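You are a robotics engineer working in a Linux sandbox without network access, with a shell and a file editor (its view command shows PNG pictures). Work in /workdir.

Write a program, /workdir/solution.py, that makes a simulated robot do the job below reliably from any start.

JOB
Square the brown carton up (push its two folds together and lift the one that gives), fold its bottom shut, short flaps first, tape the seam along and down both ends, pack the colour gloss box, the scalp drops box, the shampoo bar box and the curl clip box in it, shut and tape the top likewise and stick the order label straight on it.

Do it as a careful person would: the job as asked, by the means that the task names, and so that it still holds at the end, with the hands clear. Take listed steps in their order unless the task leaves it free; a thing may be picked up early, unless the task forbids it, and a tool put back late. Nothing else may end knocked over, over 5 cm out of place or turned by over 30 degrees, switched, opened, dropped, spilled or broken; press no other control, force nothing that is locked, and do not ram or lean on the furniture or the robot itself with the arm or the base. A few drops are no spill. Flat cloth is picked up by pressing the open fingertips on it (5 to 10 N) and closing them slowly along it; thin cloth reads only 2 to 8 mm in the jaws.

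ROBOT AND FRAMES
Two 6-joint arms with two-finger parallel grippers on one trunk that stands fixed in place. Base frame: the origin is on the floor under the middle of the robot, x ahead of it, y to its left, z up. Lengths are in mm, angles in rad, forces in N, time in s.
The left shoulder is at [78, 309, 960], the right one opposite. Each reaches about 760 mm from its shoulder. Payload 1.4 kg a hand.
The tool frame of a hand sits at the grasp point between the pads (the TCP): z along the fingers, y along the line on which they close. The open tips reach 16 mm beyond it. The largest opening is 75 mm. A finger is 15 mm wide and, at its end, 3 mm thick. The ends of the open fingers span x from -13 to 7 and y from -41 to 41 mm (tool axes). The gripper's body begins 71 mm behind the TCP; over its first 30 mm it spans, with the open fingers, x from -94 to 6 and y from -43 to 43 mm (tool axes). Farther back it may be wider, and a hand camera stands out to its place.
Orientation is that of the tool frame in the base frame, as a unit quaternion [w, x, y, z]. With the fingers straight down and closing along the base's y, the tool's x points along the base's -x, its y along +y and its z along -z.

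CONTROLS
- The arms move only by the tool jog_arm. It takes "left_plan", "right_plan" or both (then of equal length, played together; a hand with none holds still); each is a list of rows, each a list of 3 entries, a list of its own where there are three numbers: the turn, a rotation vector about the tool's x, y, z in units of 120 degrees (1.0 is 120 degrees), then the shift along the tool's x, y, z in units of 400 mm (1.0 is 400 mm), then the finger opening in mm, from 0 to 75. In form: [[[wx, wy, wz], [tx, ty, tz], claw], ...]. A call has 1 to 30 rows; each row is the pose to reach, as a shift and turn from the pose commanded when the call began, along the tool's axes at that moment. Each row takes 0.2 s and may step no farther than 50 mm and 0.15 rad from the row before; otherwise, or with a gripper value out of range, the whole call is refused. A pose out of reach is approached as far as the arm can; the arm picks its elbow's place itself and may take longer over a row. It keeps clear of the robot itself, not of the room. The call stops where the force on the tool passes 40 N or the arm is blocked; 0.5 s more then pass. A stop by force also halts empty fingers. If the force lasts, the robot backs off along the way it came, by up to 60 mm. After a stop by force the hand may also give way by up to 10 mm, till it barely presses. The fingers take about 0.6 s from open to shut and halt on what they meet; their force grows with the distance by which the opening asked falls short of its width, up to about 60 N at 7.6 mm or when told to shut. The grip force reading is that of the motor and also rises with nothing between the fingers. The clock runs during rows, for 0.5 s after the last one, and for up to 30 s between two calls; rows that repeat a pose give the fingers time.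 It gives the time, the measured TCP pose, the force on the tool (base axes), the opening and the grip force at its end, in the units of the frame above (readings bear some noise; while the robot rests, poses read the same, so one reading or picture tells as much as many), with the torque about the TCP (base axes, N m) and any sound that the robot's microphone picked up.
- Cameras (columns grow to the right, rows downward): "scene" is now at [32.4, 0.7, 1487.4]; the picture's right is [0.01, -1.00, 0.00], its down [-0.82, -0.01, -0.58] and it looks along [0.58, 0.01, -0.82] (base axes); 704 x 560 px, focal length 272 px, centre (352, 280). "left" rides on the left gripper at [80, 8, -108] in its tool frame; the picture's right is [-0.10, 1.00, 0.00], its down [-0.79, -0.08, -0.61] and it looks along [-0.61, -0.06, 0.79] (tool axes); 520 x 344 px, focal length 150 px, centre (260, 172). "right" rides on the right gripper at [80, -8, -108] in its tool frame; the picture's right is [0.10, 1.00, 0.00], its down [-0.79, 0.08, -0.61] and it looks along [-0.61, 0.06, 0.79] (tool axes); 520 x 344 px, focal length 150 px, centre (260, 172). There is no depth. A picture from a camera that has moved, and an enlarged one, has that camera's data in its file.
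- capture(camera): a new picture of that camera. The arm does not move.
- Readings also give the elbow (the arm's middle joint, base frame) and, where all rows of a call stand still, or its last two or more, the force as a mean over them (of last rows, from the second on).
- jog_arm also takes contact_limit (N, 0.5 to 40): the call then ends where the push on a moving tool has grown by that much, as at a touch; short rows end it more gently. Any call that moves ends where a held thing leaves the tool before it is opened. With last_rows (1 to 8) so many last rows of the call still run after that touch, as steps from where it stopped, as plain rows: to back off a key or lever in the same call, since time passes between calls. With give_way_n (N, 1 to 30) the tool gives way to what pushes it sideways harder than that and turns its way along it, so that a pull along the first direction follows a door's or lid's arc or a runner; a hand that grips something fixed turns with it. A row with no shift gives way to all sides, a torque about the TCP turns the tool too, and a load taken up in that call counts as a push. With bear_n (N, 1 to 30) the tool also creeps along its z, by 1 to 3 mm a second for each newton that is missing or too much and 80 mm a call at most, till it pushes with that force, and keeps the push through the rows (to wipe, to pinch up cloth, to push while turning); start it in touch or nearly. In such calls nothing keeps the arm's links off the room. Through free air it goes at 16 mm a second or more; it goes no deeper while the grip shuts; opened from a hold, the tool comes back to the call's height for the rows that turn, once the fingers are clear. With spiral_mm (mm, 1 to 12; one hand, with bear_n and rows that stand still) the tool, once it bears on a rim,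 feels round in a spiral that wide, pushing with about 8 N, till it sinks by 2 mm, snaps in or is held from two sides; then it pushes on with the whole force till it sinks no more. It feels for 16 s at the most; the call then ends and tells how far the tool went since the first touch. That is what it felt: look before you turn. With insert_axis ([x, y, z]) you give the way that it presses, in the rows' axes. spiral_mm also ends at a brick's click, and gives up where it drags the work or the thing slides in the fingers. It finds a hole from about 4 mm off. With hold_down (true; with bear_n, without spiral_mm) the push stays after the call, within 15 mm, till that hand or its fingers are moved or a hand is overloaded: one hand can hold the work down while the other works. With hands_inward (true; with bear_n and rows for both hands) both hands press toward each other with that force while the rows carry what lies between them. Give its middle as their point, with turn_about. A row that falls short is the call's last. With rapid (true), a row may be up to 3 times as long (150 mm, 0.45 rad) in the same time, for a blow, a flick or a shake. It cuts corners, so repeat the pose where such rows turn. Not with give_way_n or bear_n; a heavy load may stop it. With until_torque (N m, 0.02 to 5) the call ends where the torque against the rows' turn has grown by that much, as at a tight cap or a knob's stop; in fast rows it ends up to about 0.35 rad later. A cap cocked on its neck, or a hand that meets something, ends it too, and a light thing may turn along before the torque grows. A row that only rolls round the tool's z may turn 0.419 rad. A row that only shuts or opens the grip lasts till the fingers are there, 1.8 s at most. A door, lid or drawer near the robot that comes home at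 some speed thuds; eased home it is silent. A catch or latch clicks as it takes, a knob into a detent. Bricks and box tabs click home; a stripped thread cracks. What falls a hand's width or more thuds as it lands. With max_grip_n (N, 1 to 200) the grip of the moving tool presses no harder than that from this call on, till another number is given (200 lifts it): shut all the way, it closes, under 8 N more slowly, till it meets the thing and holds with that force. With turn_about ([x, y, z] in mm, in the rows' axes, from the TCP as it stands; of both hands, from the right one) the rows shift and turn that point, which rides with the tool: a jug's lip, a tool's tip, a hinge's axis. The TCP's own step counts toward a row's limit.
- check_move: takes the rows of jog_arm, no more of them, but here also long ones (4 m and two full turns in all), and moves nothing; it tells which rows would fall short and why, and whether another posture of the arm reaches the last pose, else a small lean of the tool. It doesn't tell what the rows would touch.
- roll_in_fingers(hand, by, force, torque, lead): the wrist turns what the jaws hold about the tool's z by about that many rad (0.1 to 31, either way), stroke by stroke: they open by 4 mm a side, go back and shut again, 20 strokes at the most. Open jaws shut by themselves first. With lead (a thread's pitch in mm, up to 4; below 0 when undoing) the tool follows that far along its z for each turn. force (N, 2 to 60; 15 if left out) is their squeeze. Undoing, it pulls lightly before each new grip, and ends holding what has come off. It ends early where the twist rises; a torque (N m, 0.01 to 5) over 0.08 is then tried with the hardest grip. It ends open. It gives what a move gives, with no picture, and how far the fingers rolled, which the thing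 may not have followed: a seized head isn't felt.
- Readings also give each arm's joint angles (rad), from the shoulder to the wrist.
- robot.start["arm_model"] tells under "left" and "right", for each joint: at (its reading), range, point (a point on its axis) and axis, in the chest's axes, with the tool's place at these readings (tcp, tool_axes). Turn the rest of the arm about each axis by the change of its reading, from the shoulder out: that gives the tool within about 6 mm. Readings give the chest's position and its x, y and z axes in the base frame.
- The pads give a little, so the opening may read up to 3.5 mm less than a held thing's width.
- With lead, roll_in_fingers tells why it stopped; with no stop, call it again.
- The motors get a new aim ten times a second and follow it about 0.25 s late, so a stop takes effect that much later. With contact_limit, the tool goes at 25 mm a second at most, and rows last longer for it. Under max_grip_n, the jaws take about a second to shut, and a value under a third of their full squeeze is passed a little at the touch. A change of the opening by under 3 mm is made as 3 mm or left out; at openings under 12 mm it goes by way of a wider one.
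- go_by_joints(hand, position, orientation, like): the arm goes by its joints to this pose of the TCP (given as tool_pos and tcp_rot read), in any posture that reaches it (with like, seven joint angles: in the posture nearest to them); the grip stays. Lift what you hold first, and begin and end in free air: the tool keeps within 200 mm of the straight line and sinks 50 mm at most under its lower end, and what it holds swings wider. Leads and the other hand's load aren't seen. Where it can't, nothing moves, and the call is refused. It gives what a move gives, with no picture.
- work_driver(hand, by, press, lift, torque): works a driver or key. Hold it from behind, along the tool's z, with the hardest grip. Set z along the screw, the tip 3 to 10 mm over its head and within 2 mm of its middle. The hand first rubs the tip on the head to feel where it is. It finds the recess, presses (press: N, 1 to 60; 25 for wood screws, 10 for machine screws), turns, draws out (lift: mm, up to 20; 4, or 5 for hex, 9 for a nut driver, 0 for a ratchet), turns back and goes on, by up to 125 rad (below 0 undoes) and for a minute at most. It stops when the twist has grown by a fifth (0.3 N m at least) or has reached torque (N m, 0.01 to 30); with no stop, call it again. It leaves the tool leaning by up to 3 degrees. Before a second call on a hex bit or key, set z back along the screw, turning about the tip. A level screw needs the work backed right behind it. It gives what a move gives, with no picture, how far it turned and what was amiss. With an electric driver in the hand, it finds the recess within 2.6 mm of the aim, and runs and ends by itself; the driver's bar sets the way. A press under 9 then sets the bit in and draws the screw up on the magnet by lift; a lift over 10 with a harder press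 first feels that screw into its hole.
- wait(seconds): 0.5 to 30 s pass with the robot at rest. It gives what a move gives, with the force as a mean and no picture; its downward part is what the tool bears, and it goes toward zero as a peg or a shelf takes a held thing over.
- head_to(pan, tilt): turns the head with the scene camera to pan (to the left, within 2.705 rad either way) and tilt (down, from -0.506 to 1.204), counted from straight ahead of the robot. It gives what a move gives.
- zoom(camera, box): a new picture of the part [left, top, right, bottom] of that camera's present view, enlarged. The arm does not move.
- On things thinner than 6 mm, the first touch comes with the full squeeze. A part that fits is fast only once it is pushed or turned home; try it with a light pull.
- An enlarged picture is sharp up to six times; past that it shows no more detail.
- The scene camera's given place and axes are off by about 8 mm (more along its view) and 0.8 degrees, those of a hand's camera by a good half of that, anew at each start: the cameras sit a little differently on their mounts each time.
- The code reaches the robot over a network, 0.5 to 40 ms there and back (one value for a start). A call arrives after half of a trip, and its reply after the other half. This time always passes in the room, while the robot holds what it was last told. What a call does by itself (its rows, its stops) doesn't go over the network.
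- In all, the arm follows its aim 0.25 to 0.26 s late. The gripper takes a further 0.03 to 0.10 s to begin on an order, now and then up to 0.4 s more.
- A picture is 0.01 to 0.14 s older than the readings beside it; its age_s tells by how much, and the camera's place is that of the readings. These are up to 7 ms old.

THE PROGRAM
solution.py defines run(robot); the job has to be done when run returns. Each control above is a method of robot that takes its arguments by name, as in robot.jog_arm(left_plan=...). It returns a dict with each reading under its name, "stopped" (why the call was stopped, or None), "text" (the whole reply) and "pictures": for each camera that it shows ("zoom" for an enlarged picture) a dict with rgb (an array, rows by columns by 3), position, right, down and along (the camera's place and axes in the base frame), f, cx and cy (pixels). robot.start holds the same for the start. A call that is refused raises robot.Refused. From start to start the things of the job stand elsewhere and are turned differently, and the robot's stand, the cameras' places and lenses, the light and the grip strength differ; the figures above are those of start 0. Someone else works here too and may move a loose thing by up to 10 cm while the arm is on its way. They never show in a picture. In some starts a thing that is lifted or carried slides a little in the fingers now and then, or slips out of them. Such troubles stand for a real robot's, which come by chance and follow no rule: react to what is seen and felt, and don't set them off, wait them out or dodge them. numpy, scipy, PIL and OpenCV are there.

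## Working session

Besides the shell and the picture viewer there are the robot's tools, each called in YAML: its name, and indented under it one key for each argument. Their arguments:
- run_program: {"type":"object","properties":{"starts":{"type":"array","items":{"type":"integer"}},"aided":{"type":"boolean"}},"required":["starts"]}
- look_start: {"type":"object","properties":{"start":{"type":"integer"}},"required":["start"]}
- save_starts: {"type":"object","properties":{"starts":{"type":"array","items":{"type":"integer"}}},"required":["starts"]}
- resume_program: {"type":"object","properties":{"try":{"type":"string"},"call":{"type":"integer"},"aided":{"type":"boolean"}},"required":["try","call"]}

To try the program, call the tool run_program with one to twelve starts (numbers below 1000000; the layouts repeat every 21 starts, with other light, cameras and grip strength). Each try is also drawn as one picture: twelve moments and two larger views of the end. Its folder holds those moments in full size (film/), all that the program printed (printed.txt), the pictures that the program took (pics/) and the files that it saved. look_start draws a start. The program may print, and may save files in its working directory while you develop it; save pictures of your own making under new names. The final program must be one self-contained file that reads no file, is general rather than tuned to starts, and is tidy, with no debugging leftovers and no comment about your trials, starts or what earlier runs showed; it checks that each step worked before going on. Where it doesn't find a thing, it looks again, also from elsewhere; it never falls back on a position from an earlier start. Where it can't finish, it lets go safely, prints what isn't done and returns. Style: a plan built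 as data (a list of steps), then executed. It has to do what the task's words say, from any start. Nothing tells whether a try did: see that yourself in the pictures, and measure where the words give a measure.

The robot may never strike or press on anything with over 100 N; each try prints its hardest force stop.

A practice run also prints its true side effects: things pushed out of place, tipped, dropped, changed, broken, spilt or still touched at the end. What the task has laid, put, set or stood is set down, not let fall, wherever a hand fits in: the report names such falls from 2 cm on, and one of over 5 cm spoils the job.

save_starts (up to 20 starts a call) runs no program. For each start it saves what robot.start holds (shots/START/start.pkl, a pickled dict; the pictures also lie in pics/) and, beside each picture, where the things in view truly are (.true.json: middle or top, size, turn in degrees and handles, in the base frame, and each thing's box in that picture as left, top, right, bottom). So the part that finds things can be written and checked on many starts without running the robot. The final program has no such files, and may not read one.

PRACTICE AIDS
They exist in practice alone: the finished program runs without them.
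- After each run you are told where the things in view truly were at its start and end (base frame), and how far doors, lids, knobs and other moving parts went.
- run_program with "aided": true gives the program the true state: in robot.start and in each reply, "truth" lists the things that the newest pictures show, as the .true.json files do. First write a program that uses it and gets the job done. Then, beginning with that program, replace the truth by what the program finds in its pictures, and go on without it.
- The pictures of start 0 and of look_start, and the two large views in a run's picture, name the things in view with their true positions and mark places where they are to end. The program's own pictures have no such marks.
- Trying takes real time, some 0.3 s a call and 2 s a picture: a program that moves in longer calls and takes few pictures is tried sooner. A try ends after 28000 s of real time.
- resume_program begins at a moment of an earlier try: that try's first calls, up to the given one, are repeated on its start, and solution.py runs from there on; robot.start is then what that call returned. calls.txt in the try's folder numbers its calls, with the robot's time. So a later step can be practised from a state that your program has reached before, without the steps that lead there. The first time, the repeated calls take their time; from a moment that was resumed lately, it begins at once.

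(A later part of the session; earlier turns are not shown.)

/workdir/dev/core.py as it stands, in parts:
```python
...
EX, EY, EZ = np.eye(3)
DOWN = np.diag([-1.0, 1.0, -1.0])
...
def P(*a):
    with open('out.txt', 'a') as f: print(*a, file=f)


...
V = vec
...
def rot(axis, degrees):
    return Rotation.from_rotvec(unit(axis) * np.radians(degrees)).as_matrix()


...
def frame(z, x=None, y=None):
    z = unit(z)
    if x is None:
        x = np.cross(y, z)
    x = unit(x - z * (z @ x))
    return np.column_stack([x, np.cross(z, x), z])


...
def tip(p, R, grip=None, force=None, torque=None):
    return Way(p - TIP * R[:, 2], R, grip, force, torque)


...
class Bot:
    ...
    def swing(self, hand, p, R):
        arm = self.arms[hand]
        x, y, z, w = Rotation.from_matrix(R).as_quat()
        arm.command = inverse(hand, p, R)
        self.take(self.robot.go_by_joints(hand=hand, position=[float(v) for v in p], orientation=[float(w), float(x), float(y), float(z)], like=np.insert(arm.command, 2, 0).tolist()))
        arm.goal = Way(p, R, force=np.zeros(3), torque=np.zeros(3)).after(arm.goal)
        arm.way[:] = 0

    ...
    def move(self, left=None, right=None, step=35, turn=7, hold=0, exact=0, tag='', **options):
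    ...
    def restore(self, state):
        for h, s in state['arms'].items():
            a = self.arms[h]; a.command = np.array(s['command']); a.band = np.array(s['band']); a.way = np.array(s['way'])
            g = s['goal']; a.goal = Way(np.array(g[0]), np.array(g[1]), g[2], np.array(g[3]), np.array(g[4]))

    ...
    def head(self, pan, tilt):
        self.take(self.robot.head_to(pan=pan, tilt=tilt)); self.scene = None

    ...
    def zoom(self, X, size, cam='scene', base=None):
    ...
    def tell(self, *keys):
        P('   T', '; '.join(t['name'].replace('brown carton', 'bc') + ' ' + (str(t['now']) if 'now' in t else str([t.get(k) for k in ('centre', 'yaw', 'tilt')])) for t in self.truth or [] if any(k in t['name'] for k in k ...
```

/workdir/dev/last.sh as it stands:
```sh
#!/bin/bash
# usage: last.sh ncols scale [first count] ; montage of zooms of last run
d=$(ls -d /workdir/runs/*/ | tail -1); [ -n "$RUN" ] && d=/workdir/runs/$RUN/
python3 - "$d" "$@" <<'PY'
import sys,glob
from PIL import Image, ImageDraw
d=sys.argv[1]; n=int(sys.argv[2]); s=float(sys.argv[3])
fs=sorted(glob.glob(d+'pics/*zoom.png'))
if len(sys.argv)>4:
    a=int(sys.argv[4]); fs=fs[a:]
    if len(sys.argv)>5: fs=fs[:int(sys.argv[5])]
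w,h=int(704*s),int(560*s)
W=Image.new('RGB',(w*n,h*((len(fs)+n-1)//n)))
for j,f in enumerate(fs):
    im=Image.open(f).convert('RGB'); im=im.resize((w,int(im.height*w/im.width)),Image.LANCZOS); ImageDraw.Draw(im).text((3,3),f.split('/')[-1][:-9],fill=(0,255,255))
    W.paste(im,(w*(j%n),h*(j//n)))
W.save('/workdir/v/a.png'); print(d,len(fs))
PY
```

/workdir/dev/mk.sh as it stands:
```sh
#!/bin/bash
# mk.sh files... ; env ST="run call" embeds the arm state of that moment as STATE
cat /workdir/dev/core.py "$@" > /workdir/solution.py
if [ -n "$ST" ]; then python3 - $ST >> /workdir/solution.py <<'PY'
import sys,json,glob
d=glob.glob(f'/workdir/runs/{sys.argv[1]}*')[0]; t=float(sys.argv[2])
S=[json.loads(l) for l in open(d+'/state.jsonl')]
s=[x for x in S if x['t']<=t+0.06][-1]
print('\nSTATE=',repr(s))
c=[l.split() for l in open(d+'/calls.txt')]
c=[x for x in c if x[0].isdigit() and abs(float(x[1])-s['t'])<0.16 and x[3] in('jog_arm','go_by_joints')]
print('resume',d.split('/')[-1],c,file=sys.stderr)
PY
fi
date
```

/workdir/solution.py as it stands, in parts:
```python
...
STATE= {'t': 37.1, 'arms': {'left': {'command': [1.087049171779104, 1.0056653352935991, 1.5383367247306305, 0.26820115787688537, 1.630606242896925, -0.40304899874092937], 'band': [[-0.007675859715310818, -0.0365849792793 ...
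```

View /workdir/v/a.png

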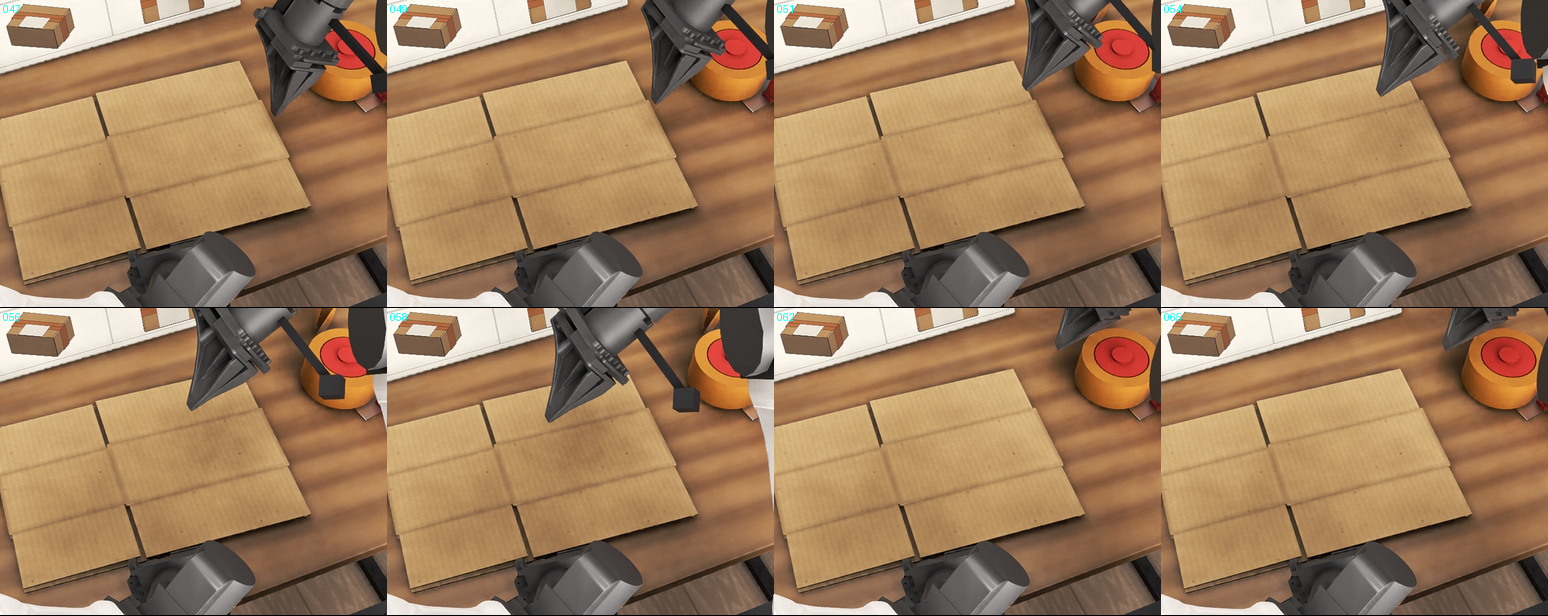

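```bash
cd /workdir
cat > dev/e9.py <<'E'
def run(robot):
    b=Bot(robot)
    b.head(-0.35,1.0)
    b.swing('left',V(330,150,950),DOWN); b.swing('right',V(330,-300,950),DOWN)
    A=V(440,-35,740); B=V(440,-255,740); C=V(440,-405,740)
    E=V(316,-135,740)
    def arc(ph,r=146): 
        a=np.radians(ph); return B+V(0,-r*np.cos(a),r*np.sin(a))
    RL=frame(V(0.5,-0.4,-1),y=EX); RR=rot(EX,25)@DOWN
    b.move(left=tip(E+V(-20,0,80),RL,0),right=tip(C+V(0,-20,80),RR,0))
    b.move(left=tip(E+V(-10,0,10),RL),right=tip(C+V(0,-20,10),RR),exact=1)
    b.move(left=tip(E+V(-10,0,0),RL,force=V(0,0,-2)),right=tip(C+V(0,-20,0),RR,force=V(0,0,-2)),hold=2,tag='table')
    z0=b.left.p[2]+16*RL[2,2]-740; P('z0',z0)
    for x in (-10,0,6,10,14):
        b.move(left=tip(E+V(x,0,z0+6.5),RL,force=V(0,0,0)),exact=3,tag='up')
    b.move(left=tip(E+V(15,0,z0+3),RL,force=V(1,0,-12)),hold=2,tag='press')
    b.zoom(b.left.p,70,'left')
    b.move(right=tip(C+V(0,8,0),RR,force=V(0,2,-1)),step=4,hold=2,tag='touch')
    for ph,tl in ((6,25),(13,32),(21,45)):
        b.move(right=tip(arc(ph,141),rot(EX,tl)@DOWN,force=V(0,3,1)),step=4,turn=3,hold=2,tag=f'a{ph}')
        b.zoom(B+V(-30,0,40),480); b.tell('left wall','front bottom')
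    b.zoom(b.left.p,70,'left')
    b.move(right=tip(arc(19,136),rot(EX,50)@DOWN,force=V(0,0,0)),step=4,turn=3,hold=2,tag='prop')
    b.move(left=tip(E+V(-20,0,25),RL,force=V(0,0,0)),step=8,hold=2)
    b.zoom(B+V(-30,0,40),480); b.tell('left wall','front bottom')
    RA=rot(EX,-40)@DOWN
    b.move(left=[tip(E+V(0,80,110),RA),tip(A+V(0,15,70),RA),tip(A+V(0,15,5),RA)],exact=1)
    b.move(left=tip(A+V(0,0,-3),RA,force=V(0,0,-5)),step=5,hold=2,tag='A')
    b.zoom(B+V(-30,0,40),480); b.tell('left wall','front bottom')
    for ph in (35,55,75,90,105):
        b.move(right=tip(arc(ph-4,136),rot(EX,50)@DOWN,force=V(0,1,0)),step=8,hold=2,tag=str(ph))
        b.zoom(B+V(-30,0,60),520); b.tell('left wall','front bottom')
    b.move(right=tip(arc(75,150),b.right.goal.R,force=V(0,0,0)),step=6,hold=2)
    b.zoom(B+V(-30,0,60),520); b.tell('left wall','front bottom')
E
dev/mk.sh dev/e9.py
```

```text
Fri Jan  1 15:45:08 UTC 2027
```

run_program:
  starts: [12]
  aided: true

```text
start 12: the program ran to its end; ended at 63 s after 53 calls; force stops 0; side effects: po carton left is still touched; picture: runs/015_start12/film.png
truly, at the start (base frame, mm): brown carton middle [440.0, -145.0, 742.0], turned -90.0 degrees; colour gloss box middle [359.0, 245.0, 758.0], turned 14.0 degrees; brown carton inside top [398.0, -145.0, 818.0], turned -90.0 degrees; scalp drops box middle [491.0, 96.0, 758.0], turned 84.0 degrees; shampoo bar box middle [310.0, 81.0, 755.0], turned -53.0 degrees; curl clip box middle [533.0, 201.0, 752.0], turned -28.0 degrees; order label middle [590.0, 80.0, 815.0], turned -90.0 degrees; brown carton left bottom flap middle [358.0, -110.0, 748.0], turned to 0.0 degrees (shut 90.0, open 0.0); brown carton front bottom flap middle [354.0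, -145.0, 742.0], turned to 0.0 degrees (shut 90.0, open 0.0); brown carton left wall middle [440.0, -110.0, 748.0], turned to 2.0 degrees (shut 90.0, open 0.0); brown carton back bottom flap middle [354.0, -295.0, 751.0], turned to 0.0 degrees (shut 90.0, open 0.0); brown carton left top flap middle [522.0, -110.0, 748.0], turned to 0.0 degrees (shut 90.0, open 0.0); brown carton front top flap middle [526.0, -145.0, 742.0], turned to 0.0 degrees (shut 90.0, open 0.0); brown carton back wall middle [440.0, -295.0, 751.0], turned to 178.0 degrees (shut 90.0, open 0.0); brown carton back top flap middle [526.0, -295.0, 751.0], turned to 0.0 degrees (shut 90.0, open 0.0); label feeder middle [616.0, 80.0, 777.0], turned -90.0 degrees
truly, at the end (base frame, mm): brown carton middle [448.0, -148.0, 742.0], turned -90.0 degrees; colour gloss box middle [359.0, 245.0, 758.0], turned 14.0 degrees; brown carton inside top [406.0, -148.0, 818.0], turned -90.0 degrees; scalp drops box middle [491.0, 96.0, 758.0], turned 84.0 degrees; shampoo bar box middle [310.0, 81.0, 755.0], turned -53.0 degrees; curl clip box middle [533.0, 201.0, 752.0], turned -28.0 degrees; order label middle [590.0, 80.0, 815.0], turned -90.0 degrees; brown carton left wall middle [448.0, -113.0, 748.0], turned to 2.0 degrees (shut 90.0, open 0.0); brown carton left bottom flap middle [366.0, -112.0, 748.0], turned to -0.0 degrees (shut 90.0, open 0.0); brown carton left top flap middle [531.0, -113.0, 748.0], turned to 0.0 degrees (shut 90.0, open 0.0); brown carton front bottom flap middle [362.0, -148.0, 742.0], turned to 0.3 degrees (shut 90.0, open 0.0); brown carton back wall middle [448.0, -298.0, 751.0], turned to 178.0 degrees (shut 90.0, open 0.0); brown carton front top flap middle [535.0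, -148.0, 742.0], turned to 0.0 degrees (shut 90.0, open 0.0); brown carton back bottom flap middle [362.0, -297.0, 751.0], turned to 0.0 degrees (shut 90.0, open 0.0); brown carton right bottom flap middle [366.0, -333.0, 744.0], turned to -0.0 degrees (shut 90.0, open 0.0); brown carton back top flap middle [535.0, -298.0, 751.0], turned to 0.0 degrees (shut 90.0, open 0.0)
truly, parts that move: brown carton left bottom flap turns from 90 (shut) to 0 (open) degrees: 0 at the start, 0 to 0 on the way, -0 at the end; brown carton front bottom flap turns from 90 (shut) to 0 (open) degrees: 0 at the start, 0 to 0.5 on the way, 0.3 at the end; brown carton left wall turns from 90 (shut) to 0 (open) degrees: 2 at the start, 2 to 19 on the way, 2 at the end; brown carton back bottom flap turns from 90 (shut) to 0 (open) degrees: 0 at the start, 0 to 0 on the way, 0 at the end; brown carton left top flap turns from 90 (shut) to 0 (open) degrees: 0 at the start, 0 to 0 on the way, 0 at the end; brown carton front top flap turns from 90 (shut) to 0 (open) degrees: 0 at the start, 0 to 0 on the way, 0 at the end; brown carton back wall turns from 90 (shut) to 0 (open) degrees: 178 at the start, 161 to 178 on the way, 178 at the end; brown carton back top flap turns from 90 (shut) to 0 (open) degrees: 0 at the start, 0 to 0 on the way, 0 at the end
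```

```bash
cd /workdir && dev/last.sh 4 0.55 && cat $(ls -d runs/*/ | tail -1)out.txt
```

```text
/workdir/runs/015_start12/ 13
table t=11.1 l p=[ 296.5 -122.9  747.4] e=[-2.8  6.7 -6.1] re=[ 1.3  0.8 -0.1] F=[-2.4  0.4  5.5] w=0.0
table t=11.1 r p=[ 441.2 -430.3  757. ] e=[1.2 1.5 2.5] re=[ 0.4 -0.1  0.1] F=[-1.3  1.1  5.8] w=0.0
z0 -6.07443073706429
up(3) t=15.9 l p=[ 298.1 -125.2  750.4] e=[-1.2  4.4 -3.5] re=[0.8 0.4 0.2] F=[-0.5  0.6 -4.7] w=0.0
up(3) t=20.5 l p=[ 308.4 -130.5  754. ] e=[-0.9 -0.9  0.1] re=[-0.  -0.1 -0.1] F=[-4.3  8.3  3. ] w=0.0
up(1) t=22.8 l p=[ 315.4 -130.7  754.4] e=[ 0.1 -1.1  0.5] re=[-0.1 -0.  -0.3] F=[-1.4 -1.  -4.8] w=0.0
up(1) t=25.1 l p=[ 319.5 -130.5  754.1] e=[ 0.2 -0.9  0.2] re=[-0.  -0.1 -0.1] F=[-0.5  1.2  2.4] w=0.0
up(1) t=27.4 l p=[ 323.6 -130.1  754. ] e=[ 0.3 -0.5  0.1] re=[-0.3 -0.1  0.1] F=[-0.3 -1.6 -4.2] w=0.0
press t=29.5 l p=[ 323.7 -126.4  748. ] e=[-0.6  3.2 -2.4] re=[0.8 0.1 0. ] F=[-5.3  8.  15.2] w=0.0
touch t=32.0 r p=[ 441.5 -413.7  756.5] e=[ 1.5 -9.9  2. ] re=[-0.8 -0.8 -0.4] F=[  7.8 -10.9   0.8] w=0.0
a6 t=33.7 r p=[ 444.2 -411.2  762.4] e=[ 4.2 -9.2 -6.8] re=[-1.1 -1.5 -0.2] F=[ 7.7 -9.6 -4.6] w=0.0
   T bc front bottom flap -0.0; bc left wall 3.8
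a13 t=35.8 r p=[ 447.9 -407.7  785.2] e=[ 7.9 -6.8 -0.1] re=[-2.5 -2.3  0.3] F=[-10.    3.3   0.7] w=0.0
   T bc front bottom flap -0.0; bc left wall 12.7
a21 t=37.8 r p=[ 448.2 -405.6  800.2] e=[ 8.2 -7.7 -1.6] re=[-2.5 -2.7  0.5] F=[-10.9   4.4   1.4] w=0.0
   T bc front bottom flap 0.4; bc left wall 19.0
!! reach prop right -0.02
prop t=39.3 r p=[ 449.8 -411.1  781.6] e=[  9.8 -15.3 -13. ] re=[-4.3 -4.1  0.9] F=[-11.1   5.5   1.5] w=0.0
   T bc front bottom flap 0.3; bc left wall 9.0
A t=49.3 l p=[446.3 -21.6 756.3] e=[6.3 3.1 7. ] re=[-0.6 -0.5  0.6] F=[-9.3  8.6 12.8] w=0.0
   T bc left wall 2.0; bc front bottom flap 0.3
!! reach 35 right -0.02
35 t=51.1 r p=[ 445.8 -385.   809.2] e=[  5.8  -1.2 -11.1] re=[-0.5 -1.7 -0.2] F=[11.3 -9.1 -2.9] w=0.0
   T bc left wall 2.0; bc front bottom flap 0.3
!! reach 55 right -0.01
55 t=53.3 r p=[ 440.4 -350.3  851.1] e=[ 0.4  2.5 -4.9] re=[ 0.6  0.7 -0.1] F=[11.7 -7.2 -2.3] w=0.0
   T bc left wall 2.0; bc front bottom flap 0.3
75 t=55.5 r p=[ 438.1 -307.9  876. ] e=[-1.9  3.6 -2.9] re=[ 0.6  1.3 -0.1] F=[ 8.5 -5.5 -1.1] w=0.0
   T bc left wall 2.0; bc front bottom flap 0.3
90 t=57.5 r p=[ 438.6 -274.6  882.1] e=[-1.4  2.1 -3.9] re=[ 0.7  1.2 -0.2] F=[10.9 -6.3 -1.5] w=0.0
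   T bc left wall 2.0; bc front bottom flap 0.3
105 t=59.5 r p=[ 438.4 -238.2  880.8] e=[-1.6  3.1 -3. ] re=[0.4 0.9 0. ] F=[10.  -3.9 -1.3] w=0.0
   T bc left wall 2.0; bc front bottom flap 0.3
   T bc left wall 2.0; bc front bottom flap 0.3
```

View /workdir/v/a.png

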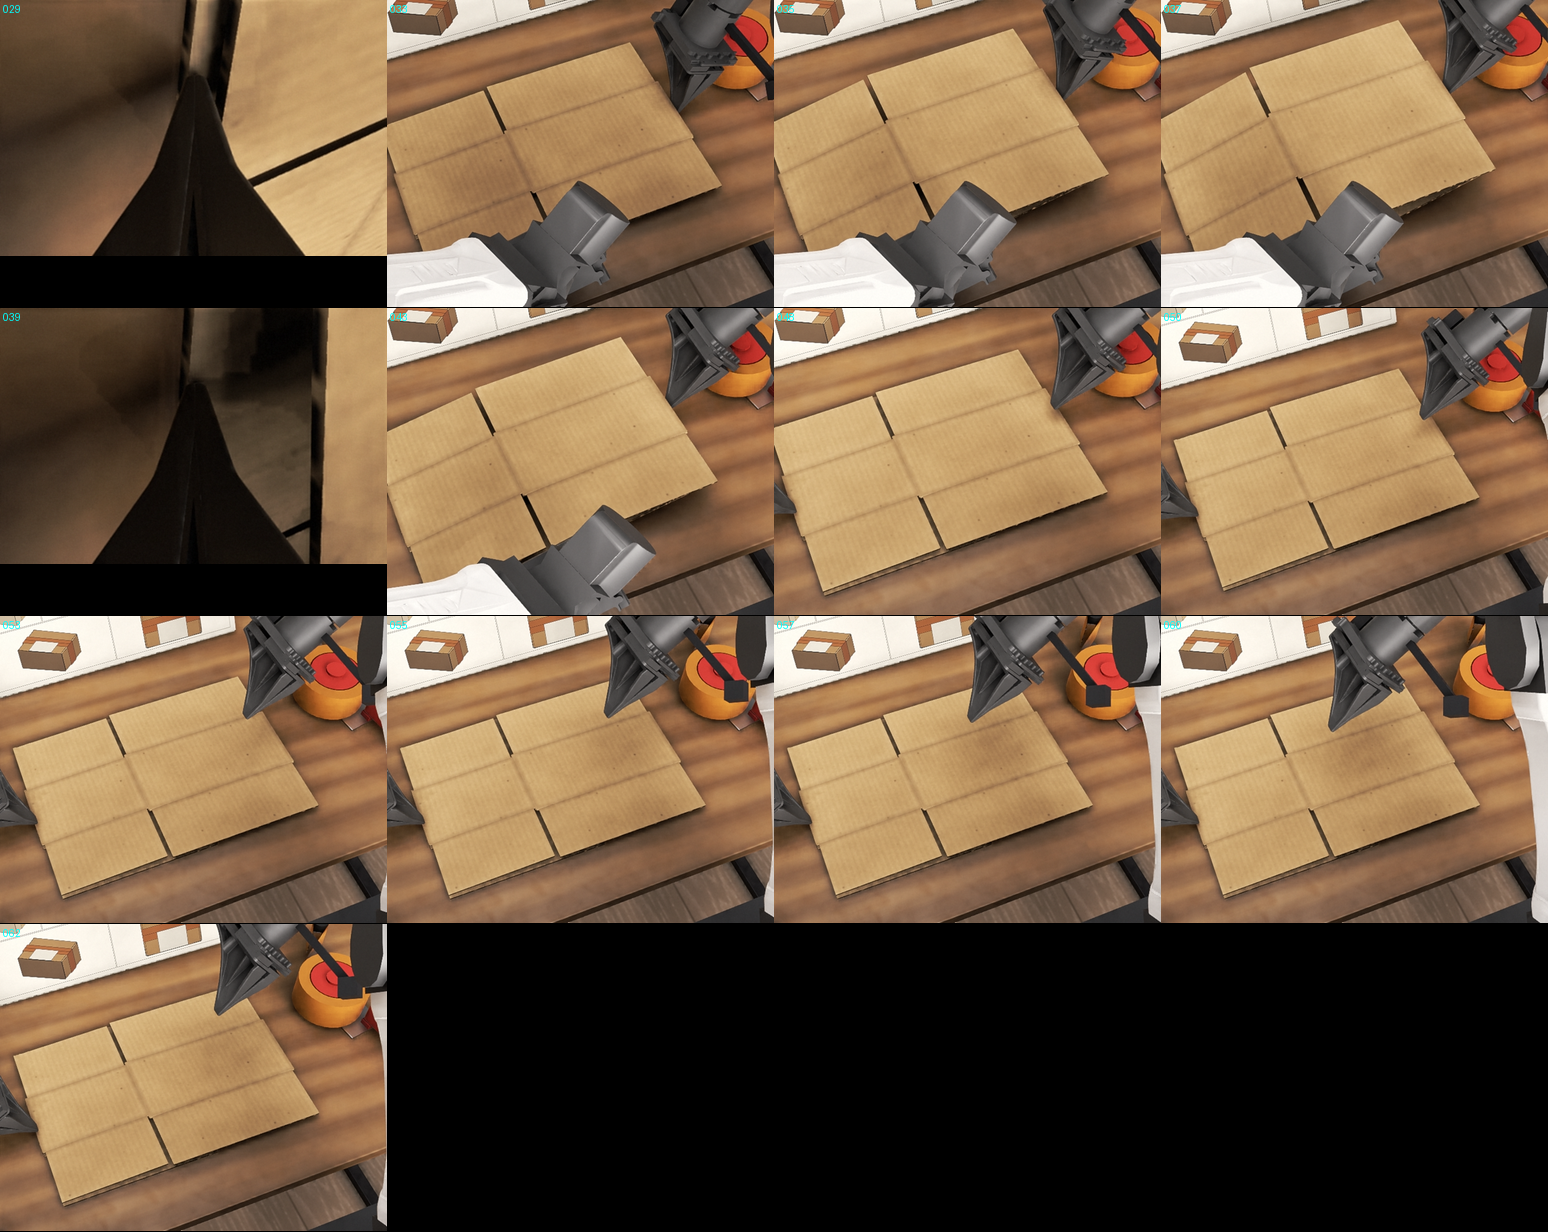

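```bash
cd /workdir && cat > dev/e10.py <<'E'
def run(robot):
    b=Bot(robot); b.restore(STATE)
    B=V(447,-259,740); E=V(316,-135,740)
    def arc(ph,r=146): 
        a=np.radians(ph); return B+V(0,-r*np.cos(a),r*np.sin(a))
    RR=frame(V(0.3,0.7,-0.7),x=-EX)
    def see():
        b.zoom(B+V(-30,30,60),520); b.tell('left wall','front bottom','left bottom')
    for ph,r in ((30,135),(42,125),(60,120),(80,120),(100,120)):
        b.move(right=tip(arc(ph,r),RR,force=V(0,3 if ph<50 else 1,1)),step=6,turn=3,hold=1,tag=str(ph))
        see()
    for ph,r in ((85,120),(70,120),(55,120)):
        b.move(right=tip(arc(ph,r),RR,force=V(0,0,0)),step=6,turn=3,hold=1,tag=str(ph))
        see()
    robot.wait(seconds=10); see()
    for ph,r in ((90,120),(110,120),(125,125)):
        b.move(right=tip(arc(ph,r),RR,force=V(0,1,0)),step=6,turn=3,hold=1,tag=str(ph))
    see()
    for ph,r in ((100,120),(80,120),(55,120)):
        b.move(right=tip(arc(ph,r),RR,force=V(0,0,0)),step=6,turn=3,hold=1,tag=str(ph))
        see()
E
ST="015 37.8" dev/mk.sh dev/e10.py
```

```text
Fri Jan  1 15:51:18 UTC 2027resume 015_start12 [['31', '37.8', 's', 'jog_arm']]
```

resume_program:
  try: "015_start12"
  call: 31
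  aided: true

```text
start 12: the program ran to its end; ended at 80 s after 29 calls; force stops 0; side effects: po carton front bottom is still touched; picture: runs/016_start12/film.png
truly, at the start (base frame, mm): brown carton middle [440.0, -145.0, 742.0], turned -90.0 degrees; colour gloss box middle [359.0, 245.0, 758.0], turned 14.0 degrees; brown carton inside top [398.0, -145.0, 818.0], turned -90.0 degrees; scalp drops box middle [491.0, 96.0, 758.0], turned 84.0 degrees; shampoo bar box middle [310.0, 81.0, 755.0], turned -53.0 degrees; curl clip box middle [533.0, 201.0, 752.0], turned -28.0 degrees; order label middle [590.0, 80.0, 815.0], turned -90.0 degrees; brown carton left bottom flap middle [358.0, -110.0, 748.0], turned to 0.0 degrees (shut 90.0, open 0.0); brown carton front bottom flap middle [354.0, -145.0, 742.0], turned to 0.0 degrees (shut 90.0, open 0.0); brown carton left wall middle [440.0, -110.0, 748.0], turned to 2.0 degrees (shut 90.0, open 0.0); brown carton back bottom flap middle [354.0, -295.0, 751.0], turned to 0.0 degrees (shut 90.0, open 0.0); brown carton left top flap middle [522.0, -110.0, 748.0], turned to 0.0 degrees (shut 90.0, open 0.0); brown carton front top flap middle [526.0, -145.0, 742.0], turned to 0.0 degrees (shut 90.0, open 0.0); brown carton back wall middle [440.0, -295.0, 751.0], turned to 178.0 degrees (shut 90.0, open 0.0); brown carton back top flap middle [526.0, -295.0, 751.0], turned to 0.0 degrees (shut 90.0, open 0.0); label feeder middle [616.0, 80.0, 777.0], turned -90.0 degrees
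truly, at the end (base frame, mm): brown carton middle [445.0, -135.0, 742.0], turned -87.0 degrees; colour gloss box middle [359.0, 245.0, 758.0], turned 14.0 degrees; brown carton inside top [403.0, -137.0, 818.0], turned -87.0 degrees; scalp drops box middle [491.0, 96.0, 758.0], turned 84.0 degrees; shampoo bar box middle [310.0, 81.0, 755.0], turned -53.0 degrees; curl clip box middle [533.0, 201.0, 752.0], turned -28.0 degrees; order label middle [590.0, 80.0, 815.0], turned -90.0 degrees; brown carton front bottom flap middle [359.0, -140.0, 742.0], turned to -0.0 degrees (shut 90.0, open 0.0); brown carton right wall middle [454.0, -281.0, 809.0], turned to 62.3 degrees (shut 90.0, open 0.0); brown carton right bottom flap middle [371.0, -286.0, 809.0], turned to 0.3 degrees (shut 90.0, open 0.0); brown carton left bottom flap middle [358.0, -63.0, 811.0], turned to -0.1 degrees (shut 90.0, open 0.0); brown carton right top flap middle [536.0, -276.0, 809.0], turned to -0.0 degrees (shut 90.0, open 0.0); brown carton back wall middle [449.0, -204.0, 878.0], turned to 117.7 degrees (shut 90.0, open 0.0); brown carton back bottom flap middle [363.0, -209.0, 878.0], turned to 0.0 degrees (shut 90.0, open 0.0); brown carton left wall middle [440.0, -58.0, 811.0], turned to 62.3 degrees (shut 90.0, open 0.0); brown carton back top flap middle [535.0, -199.0, 878.0], turned to 0.0 degrees (shut 90.0, open 0.0)
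truly, parts that move: brown carton left bottom flap turns from 90 (shut) to 0 (open) degrees: 0 at the start, -0.1 to 0 on the way, -0.1 at the end; brown carton front bottom flap turns from 90 (shut) to 0 (open) degrees: 0 at the start, 0 to 0.4 on the way, -0 at the end; brown carton left wall turns from 90 (shut) to 0 (open) degrees: 2 at the start, 2 to 123.6 on the way, 62.3 at the end; brown carton back bottom flap turns from 90 (shut) to 0 (open) degrees: 0 at the start, 0 to 0 on the way, 0 at the end; brown carton left top flap turns from 90 (shut) to 0 (open) degrees: 0 at the start, 0 to 0 on the way, 0 at the end; brown carton front top flap turns from 90 (shut) to 0 (open) degrees: 0 at the start, 0 to 0 on the way, 0 at the end; brown carton back wall turns from 90 (shut) to 0 (open) degrees: 178 at the start, 56.4 to 178 on the way, 117.7 at the end; brown carton back top flap turns from 90 (shut) to 0 (open) degrees: 0 at the start, 0 to 0 on the way, 0 at the end
```

```bash
cd /workdir && dev/last.sh 5 0.42 && cat $(ls -d runs/*/ | tail -1)out.txt
```

```text
/workdir/runs/016_start12/ 13
30 t=39.7 r p=[ 447.2 -396.2  816.3] e=[ 4.8 -9.5 -2. ] re=[-1.9 -1.4  0.2] F=[  8.9 -11.1  -1.7] w=0.0
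   T bc front bottom flap 0.2; bc left bottom flap -0.1; bc left wall 25.8
42 t=41.6 r p=[ 448.5 -368.9  835.5] e=[ 6.1 -6.2  1. ] re=[-0.6 -2.  -0.4] F=[  6.4 -10.   -1.6] w=0.0
   T bc front bottom flap -0.0; bc left bottom flap -0.1; bc left wall 39.1
60 t=43.8 r p=[ 445.1 -334.1  856.4] e=[ 2.7 -4.3  1.6] re=[-0.  -0.4 -0.3] F=[ 6.6 -8.6 -0.6] w=0.0
   T bc front bottom flap -0.0; bc left bottom flap -0.1; bc left wall 55.4
80 t=46.0 r p=[ 443.  -294.8  867. ] e=[ 0.6 -4.1 -2. ] re=[-0.1  0.1 -0.5] F=[ 6.5 -8.5 -1.7] w=0.0
   T bc front bottom flap -0.0; bc left bottom flap -0.1; bc left wall 73.7
100 t=48.2 r p=[ 442.8 -251.7  868.2] e=[ 0.4 -2.7 -0.8] re=[ 0.2  0.  -0.3] F=[ 7.7 -6.  -1.7] w=0.0
   T bc front bottom flap -0.0; bc left bottom flap -0.1; bc left wall 95.6
85 t=50.2 r p=[ 444.2 -282.8  869.1] e=[ 1.8 -2.5 -1.3] re=[-0.8 -0.5 -0.1] F=[-7.5  4.8  0.2] w=0.0
   T bc front bottom flap -0.0; bc left bottom flap -0.1; bc left wall 81.1
70 t=52.2 r p=[ 443.4 -312.3  861. ] e=[ 1.  -1.4 -2.6] re=[-1.  -0.1  0.2] F=[-8.7  5.3  0.9] w=0.0
   T bc front bottom flap -0.0; bc left bottom flap -0.1; bc left wall 66.0
55 t=54.2 r p=[ 442.4 -338.1  848.1] e=[ 0.   0.6 -1. ] re=[-0.6  0.   0.2] F=[-8.2  6.5  0.9] w=0.0
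   T bc front bottom flap -0.0; bc left bottom flap -0.1; bc left wall 53.9
   T bc front bottom flap -0.0; bc left bottom flap -0.1; bc left wall 53.7
90 t=68.2 r p=[ 440.1 -273.1  864.6] e=[-2.3 -3.3 -6.2] re=[-0.6  1.2 -0.5] F=[ 7.1 -5.7 -1.8] w=0.0
110 t=70.3 r p=[ 443.1 -231.9  862.2] e=[ 0.7 -3.1 -1.4] re=[-0.3  0.1 -0.3] F=[ 8.  -5.7 -0.9] w=0.0
125 t=72.3 r p=[ 442.1 -200.5  851.7] e=[-0.3 -2.4 -1.5] re=[-0.4  0.4 -0.2] F=[ 8.2 -5.4 -1.5] w=0.0
   T bc front bottom flap -0.0; bc left bottom flap -0.1
100 t=74.9 r p=[ 442.6 -250.   867.5] e=[ 0.2 -1.  -1.5] re=[-0.7 -0.1  0.1] F=[-8.3  4.4  0. ] w=0.0
   T bc front bottom flap -0.0; bc left bottom flap -0.1; bc left wall 97.8
80 t=77.1 r p=[ 443.  -291.   867.5] e=[ 0.6 -0.3 -1.5] re=[-0.6  0.1  0.3] F=[-7.   5.1  0. ] w=0.0
   T bc front bottom flap -0.0; bc left bottom flap -0.1; bc left wall 77.2
55 t=79.7 r p=[ 441.4 -337.6  848.3] e=[-1.   1.1 -0.8] re=[-0.3  0.3  0.1] F=[-8.1  7.3  0.5] w=0.0
   T bc front bottom flap -0.0; bc left bottom flap -0.1; bc left wall 62.3
```

View /workdir/v/a.png

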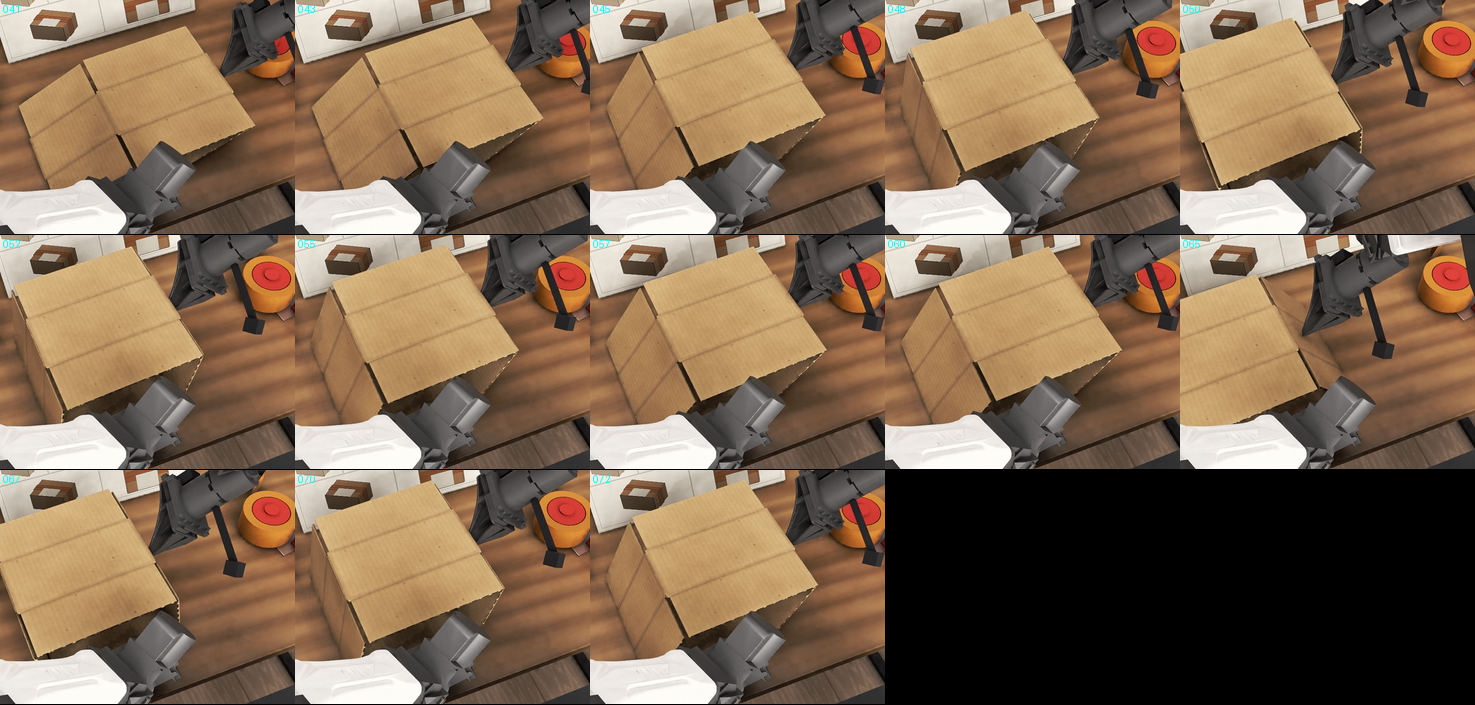

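```bash
cd /workdir
cat > dev/e11.py <<'E'
def run(robot):
    b=Bot(robot); b.restore(STATE)
    B=V(447,-252,740); E=V(316,-135,740)
    def arc(ph,r=120): 
        a=np.radians(ph); return B+V(0,-r*np.cos(a),r*np.sin(a))
    RR=frame(V(0.3,0.7,-0.7),x=-EX)
    def see():
        b.zoom(B+V(-30,80,60),620); b.tell('wall')
    last=55
    for top in (135,145,155):
        b.move(right=[tip(arc(ph),RR,force=V(0,0,0)) for ph in np.linspace(last,top,8)],step=10,hold=2,tag=str(top)); see()
        b.move(right=[tip(arc(ph,125),RR,force=V(0,0,0)) for ph in np.linspace(top,58,8)],step=10,hold=2); see()
        last=58
    robot.wait(seconds=20); see()
E
ST="016 79.7" dev/mk.sh dev/e11.py
```

```text
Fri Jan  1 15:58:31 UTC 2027resume 016_start12 [['59', '79.7', 's', 'jog_arm']]
```

resume_program:
  try: "016_start12"
  call: 59
  aided: true

```text
start 12: the program ran to its end; ended at 135 s after 16 calls; force stops 0; side effects: po carton front bottom is still touched; picture: runs/017_start12/film.png
truly, at the start (base frame, mm): brown carton middle [440.0, -145.0, 742.0], turned -90.0 degrees; colour gloss box middle [359.0, 245.0, 758.0], turned 14.0 degrees; brown carton inside top [398.0, -145.0, 818.0], turned -90.0 degrees; scalp drops box middle [491.0, 96.0, 758.0], turned 84.0 degrees; shampoo bar box middle [310.0, 81.0, 755.0], turned -53.0 degrees; curl clip box middle [533.0, 201.0, 752.0], turned -28.0 degrees; order label middle [590.0, 80.0, 815.0], turned -90.0 degrees; brown carton left bottom flap middle [358.0, -110.0, 748.0], turned to 0.0 degrees (shut 90.0, open 0.0); brown carton front bottom flap middle [354.0, -145.0, 742.0], turned to 0.0 degrees (shut 90.0, open 0.0); brown carton left wall middle [440.0, -110.0, 748.0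], turned to 2.0 degrees (shut 90.0, open 0.0); brown carton back bottom flap middle [354.0, -295.0, 751.0], turned to 0.0 degrees (shut 90.0, open 0.0); brown carton left top flap middle [522.0, -110.0, 748.0], turned to 0.0 degrees (shut 90.0, open 0.0); brown carton front top flap middle [526.0, -145.0, 742.0], turned to 0.0 degrees (shut 90.0, open 0.0); brown carton back wall middle [440.0, -295.0, 751.0], turned to 178.0 degrees (shut 90.0, open 0.0); brown carton back top flap middle [526.0, -295.0, 751.0], turned to 0.0 degrees (shut 90.0, open 0.0); label feeder middle [616.0, 80.0, 777.0], turned -90.0 degrees
truly, at the end (base frame, mm): brown carton middle [450.0, -130.0, 743.0], turned -86.0 degrees; brown carton inside top [406.0, -133.0, 819.0], turned -86.0 degrees; scalp drops box middle [491.0, 96.0, 758.0], turned 84.0 degrees; curl clip box middle [533.0, 201.0, 752.0], turned -28.0 degrees; order label middle [590.0, 80.0, 815.0], turned -90.0 degrees; brown carton front bottom flap middle [364.0, -136.0, 742.0], turned to 1.8 degrees (shut 90.0, open 0.0); brown carton right bottom flap middle [371.0, -204.0, 805.0], turned to 0.3 degrees (shut 90.0, open 0.0); brown carton right wall middle [453.0, -198.0, 808.0], turned to 124.7 degrees (shut 90.0, open 0.0); brown carton back bottom flap middle [354.0, -51.0, 867.0], turned to 0.0 degrees (shut 90.0, open 0.0); brown carton left bottom flap middle [355.0, 18.0, 803.0], turned to -0.1 degrees (shut 90.0, open 0.0); brown carton right top flap middle [536.0, -193.0, 810.0], turned to -0.0 degrees (shut 90.0, open 0.0); brown carton back wall middle [440.0, -45.0, 870.0], turned to 55.3 degrees (shut 90.0, open 0.0); brown carton left wall middle [437.0, 24.0, 806.0], turned to 124.7 degrees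 (shut 90.0, open 0.0); red tape gun middle [464.0, -537.0, 769.0], turned 9.0 degrees; brown carton back top flap middle [526.0, -39.0, 874.0], turned to -1.3 degrees (shut 90.0, open 0.0); brown carton left top flap middle [520.0, 30.0, 809.0], turned to 0.6 degrees (shut 90.0, open 0.0)
truly, parts that move: brown carton left bottom flap turns from 90 (shut) to 0 (open) degrees: 0 at the start, -0.1 to 0 on the way, -0.1 at the end; brown carton front bottom flap turns from 90 (shut) to 0 (open) degrees: 0 at the start, 0 to 1.9 on the way, 1.8 at the end; brown carton left wall turns from 90 (shut) to 0 (open) degrees: 2 at the start, 2 to 135 on the way, 124.7 at the end; brown carton back bottom flap turns from 90 (shut) to 0 (open) degrees: 0 at the start, 0 to 0 on the way, 0 at the end; brown carton left top flap turns from 90 (shut) to 0 (open) degrees: 0 at the start, 0 to 8 on the way, 0.6 at the end; brown carton front top flap turns from 90 (shut) to 0 (open) degrees: 0 at the start, 0 to 0 on the way, 0 at the end; brown carton back wall turns from 90 (shut) to 0 (open) degrees: 178 at the start, 45 to 178 on the way, 55.3 at the end; brown carton back top flap turns from 90 (shut) to 0 (open) degrees: 0 at the start, -10 to 0 on the way, -1.3 at the end
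```

```bash
cd /workdir && dev/last.sh 4 0.42 && cat $(ls -d runs/*/ | tail -1)out.txt
```

```text
/workdir/runs/017_start12/ 7
135 t=85.1 r p=[ 438.8 -186.4  837.7] e=[-3.6 -8.4  2. ] re=[-0.   1.6 -1.1] F=[-0.8 -6.8  8.7] w=0.0
   T bc right wall 133.6; bc back wall 46.4; bc left wall 133.6
   T bc right wall 78.9; bc back wall 101.1; bc left wall 78.9
145 t=96.0 r p=[ 439.5 -182.2  835.4] e=[ -2.9 -17.7  15.7] re=[ 0.7  2.3 -2.1] F=[ -3.9 -15.6  17.3] w=0.0
   T bc right wall 135.0; bc back wall 45.0; bc left wall 135.0
   T bc right wall 86.9; bc left wall 86.9; bc back wall 93.1
155 t=106.9 r p=[ 441.8 -177.3  833.7] e=[ -0.6 -23.2  32.2] re=[ 2.5  2.6 -3.2] F=[ -8.1 -21.1  26.1] w=0.0
   T bc right wall 135.0; bc back wall 45.0; bc left wall 135.0
   T bc right wall 125.9; bc back wall 54.1; bc left wall 125.9
   T bc right wall 124.7; bc back wall 55.3; bc left wall 124.7
```

View /workdir/v/a.png

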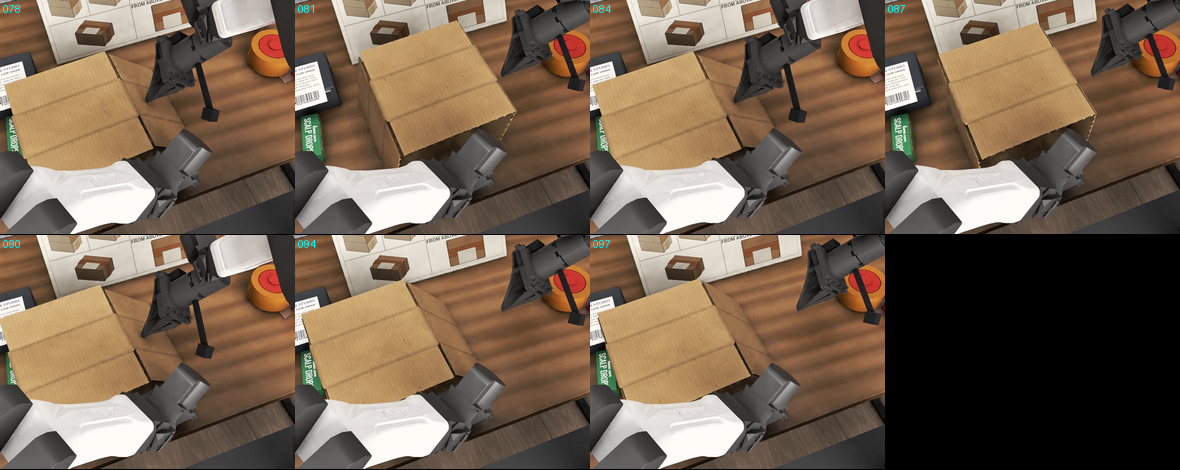

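```bash
cd /workdir
cat > dev/e11.py <<'E'
def run(robot):
    b=Bot(robot); b.restore(STATE)
    B=V(447,-255,740); E=V(316,-135,740)
    def arc(ph,r=120): 
        a=np.radians(ph); return B+V(0,-r*np.cos(a),r*np.sin(a))
    RR=frame(V(0.3,0.7,-0.7),x=-EX)
    def see():
        b.zoom(B+V(-30,80,60),620); b.tell('right wall')
    last=100
    for top,T in ((100,20),(100,60),(115,0),(115,20)):
        b.move(right=[tip(arc(ph),RR,force=V(0,0,0)) for ph in np.linspace(last,top,6)],step=14,hold=1)
        for i in range(T//20): robot.wait(seconds=20)
        P(top,T); see()
        b.move(right=[tip(arc(ph,122),RR,force=V(0,0,0)) for ph in np.linspace(top,48,6)],step=14,hold=2); see()
        last=48
    robot.wait(seconds=20); see()
E
ST="016 48.2" dev/mk.sh dev/e11.py
```

```text
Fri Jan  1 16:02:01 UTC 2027resume 016_start12 [['41', '48.2', 's', 'jog_arm']]
```

resume_program:
  try: "016_start12"
  call: 41
  aided: true

```text
start 12: the program ran to its end; ended at 199 s after 24 calls; force stops 0; side effects: po carton front bottom is still touched; picture: runs/018_start12/film.png
truly, at the start (base frame, mm): brown carton middle [440.0, -145.0, 742.0], turned -90.0 degrees; colour gloss box middle [359.0, 245.0, 758.0], turned 14.0 degrees; brown carton inside top [398.0, -145.0, 818.0], turned -90.0 degrees; scalp drops box middle [491.0, 96.0, 758.0], turned 84.0 degrees; shampoo bar box middle [310.0, 81.0, 755.0], turned -53.0 degrees; curl clip box middle [533.0, 201.0, 752.0], turned -28.0 degrees; order label middle [590.0, 80.0, 815.0], turned -90.0 degrees; brown carton left bottom flap middle [358.0, -110.0, 748.0], turned to 0.0 degrees (shut 90.0, open 0.0); brown carton front bottom flap middle [354.0, -145.0, 742.0], turned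 to 0.0 degrees (shut 90.0, open 0.0); brown carton left wall middle [440.0, -110.0, 748.0], turned to 2.0 degrees (shut 90.0, open 0.0); brown carton back bottom flap middle [354.0, -295.0, 751.0], turned to 0.0 degrees (shut 90.0, open 0.0); brown carton left top flap middle [522.0, -110.0, 748.0], turned to 0.0 degrees (shut 90.0, open 0.0); brown carton front top flap middle [526.0, -145.0, 742.0], turned to 0.0 degrees (shut 90.0, open 0.0); brown carton back wall middle [440.0, -295.0, 751.0], turned to 178.0 degrees (shut 90.0, open 0.0); brown carton back top flap middle [526.0, -295.0, 751.0], turned to 0.0 degrees (shut 90.0, open 0.0); label feeder middle [616.0, 80.0, 777.0], turned -90.0 degrees
truly, at the end (base frame, mm): brown carton middle [446.0, -135.0, 742.0], turned -86.0 degrees; brown carton inside top [404.0, -137.0, 818.0], turned -86.0 degrees; scalp drops box middle [491.0, 96.0, 758.0], turned 84.0 degrees; curl clip box middle [533.0, 201.0, 752.0], turned -28.0 degrees; order label middle [590.0, 80.0, 815.0], turned -90.0 degrees; brown carton front bottom flap middle [360.0, -140.0, 742.0], turned to -0.0 degrees (shut 90.0, open 0.0); brown carton right wall middle [455.0, -279.0, 810.0], turned to 64.1 degrees (shut 90.0, open 0.0); brown carton right bottom flap middle [373.0, -284.0, 810.0], turned to 0.3 degrees (shut 90.0, open 0.0); brown carton left bottom flap middle [358.0, -61.0, 812.0], turned to -0.1 degrees (shut 90.0, open 0.0); brown carton right top flap middle [537.0, -273.0, 810.0], turned to -0.0 degrees (shut 90.0, open 0.0); brown carton back bottom flap middle [364.0, -205.0, 880.0], turned to 0.0 degrees (shut 90.0, open 0.0); brown carton back wall middle [450.0, -200.0, 880.0], turned to 115.9 degrees (shut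 90.0, open 0.0); brown carton left wall middle [441.0, -56.0, 812.0], turned to 64.1 degrees (shut 90.0, open 0.0); brown carton back top flap middle [536.0, -194.0, 880.0], turned to 0.0 degrees (shut 90.0, open 0.0); red tape gun middle [464.0, -537.0, 769.0], turned 9.0 degrees; brown carton left top flap middle [523.0, -50.0, 812.0], turned to 0.0 degrees (shut 90.0, open 0.0)
truly, parts that move: brown carton left bottom flap turns from 90 (shut) to 0 (open) degrees: 0 at the start, -0.1 to 0 on the way, -0.1 at the end; brown carton front bottom flap turns from 90 (shut) to 0 (open) degrees: 0 at the start, 0 to 0.4 on the way, -0 at the end; brown carton left wall turns from 90 (shut) to 0 (open) degrees: 2 at the start, 2 to 114 on the way, 64.1 at the end; brown carton back bottom flap turns from 90 (shut) to 0 (open) degrees: 0 at the start, 0 to 0 on the way, 0 at the end; brown carton left top flap turns from 90 (shut) to 0 (open) degrees: 0 at the start, 0 to 0 on the way, 0 at the end; brown carton front top flap turns from 90 (shut) to 0 (open) degrees: 0 at the start, 0 to 0 on the way, 0 at the end; brown carton back wall turns from 90 (shut) to 0 (open) degrees: 178 at the start, 66 to 178 on the way, 115.9 at the end; brown carton back top flap turns from 90 (shut) to 0 (open) degrees: 0 at the start, 0 to 0 on the way, 0 at the end
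```

```bash
cd /workdir && cat $(ls -d runs/*/ | tail -1)out.txt; ls v | head -80
```

```text
100 20
   T bc right wall 96.2
   T bc right wall 49.5
100 60
   T bc right wall 97.1
   T bc right wall 49.7
115 0
   T bc right wall 113.0
   T bc right wall 54.3
115 20
   T bc right wall 114.0
   T bc right wall 64.1
   T bc right wall 64.1
a.png
b.png
ov0.png
ov12.png
ov18.png
ov6.png
```

```bash
cd /workdir
ls runs/00[3456]*/pics | head -120 | tr '\n' ' '; cat dev/mont.py; grep -n "def " dev/vis.py
```

```text
runs/003_start11/pics: 000_left.json 000_left.png 000_right.json 000_right.png 000_scene.json 000_scene.png  runs/004_start11/pics: 000_left.json 000_left.png 000_right.json 000_right.png 000_scene.json 000_scene.png 004_scene.json 004_scene.png 005_zoom.json 005_zoom.png 006_zoom.json 006_zoom.png 007_zoom.json 007_zoom.png 008_zoom.json 008_zoom.png  runs/005_start11/pics: 000_left.json 000_left.png 000_right.json 000_right.png 000_scene.json 000_scene.png 003_scene.json 003_scene.png 004_zoom.json 004_zoom.png 005_zoom.json 005_zoom.png 006_zoom.json 006_zoom.png 007_zoom.json 007_zoom.png 010_right.json 010_right.png 011_zoom.json 011_zoom.png 012_zoom.json 012_zoom.png 016_right.json 016_right.png 017_zoom.json 017_zoom.png 018_zoom.json 018_zoom.png 023_right.json 023_right.png 024_zoom.json 024_zoom.png 025_zoom.json 025_zoom.png 028_right.json 028_right.png 029_zoom.json 029_zoom.png 030_zoom.json 030_zoom.png  runs/006_start11/pics: 000_left.json 000_left.png 000_right.json 000_right.png 000_scene.json 000_scene.png 003_scene.json 003_scene.png import sys
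from PIL import Image
out=sys.argv[1]; n=int(sys.argv[2]); fs=sys.argv[3:]
ims=[Image.open(f).convert('RGB') for f in fs]
w=max(i.width for i in ims); h=max(i.height for i in ims)
W=Image.new('RGB',(w*n,h*((len(ims)+n-1)//n)))
for j,im in enumerate(ims): W.paste(im,(w*(j%n),h*(j//n)))
W.save(out)
3:def load(f):
7:def projs(p,P):
10:def rect(p,O,U,W,ur,wr,s=3,grid=20):
23:def back(p,u,v,z):
```

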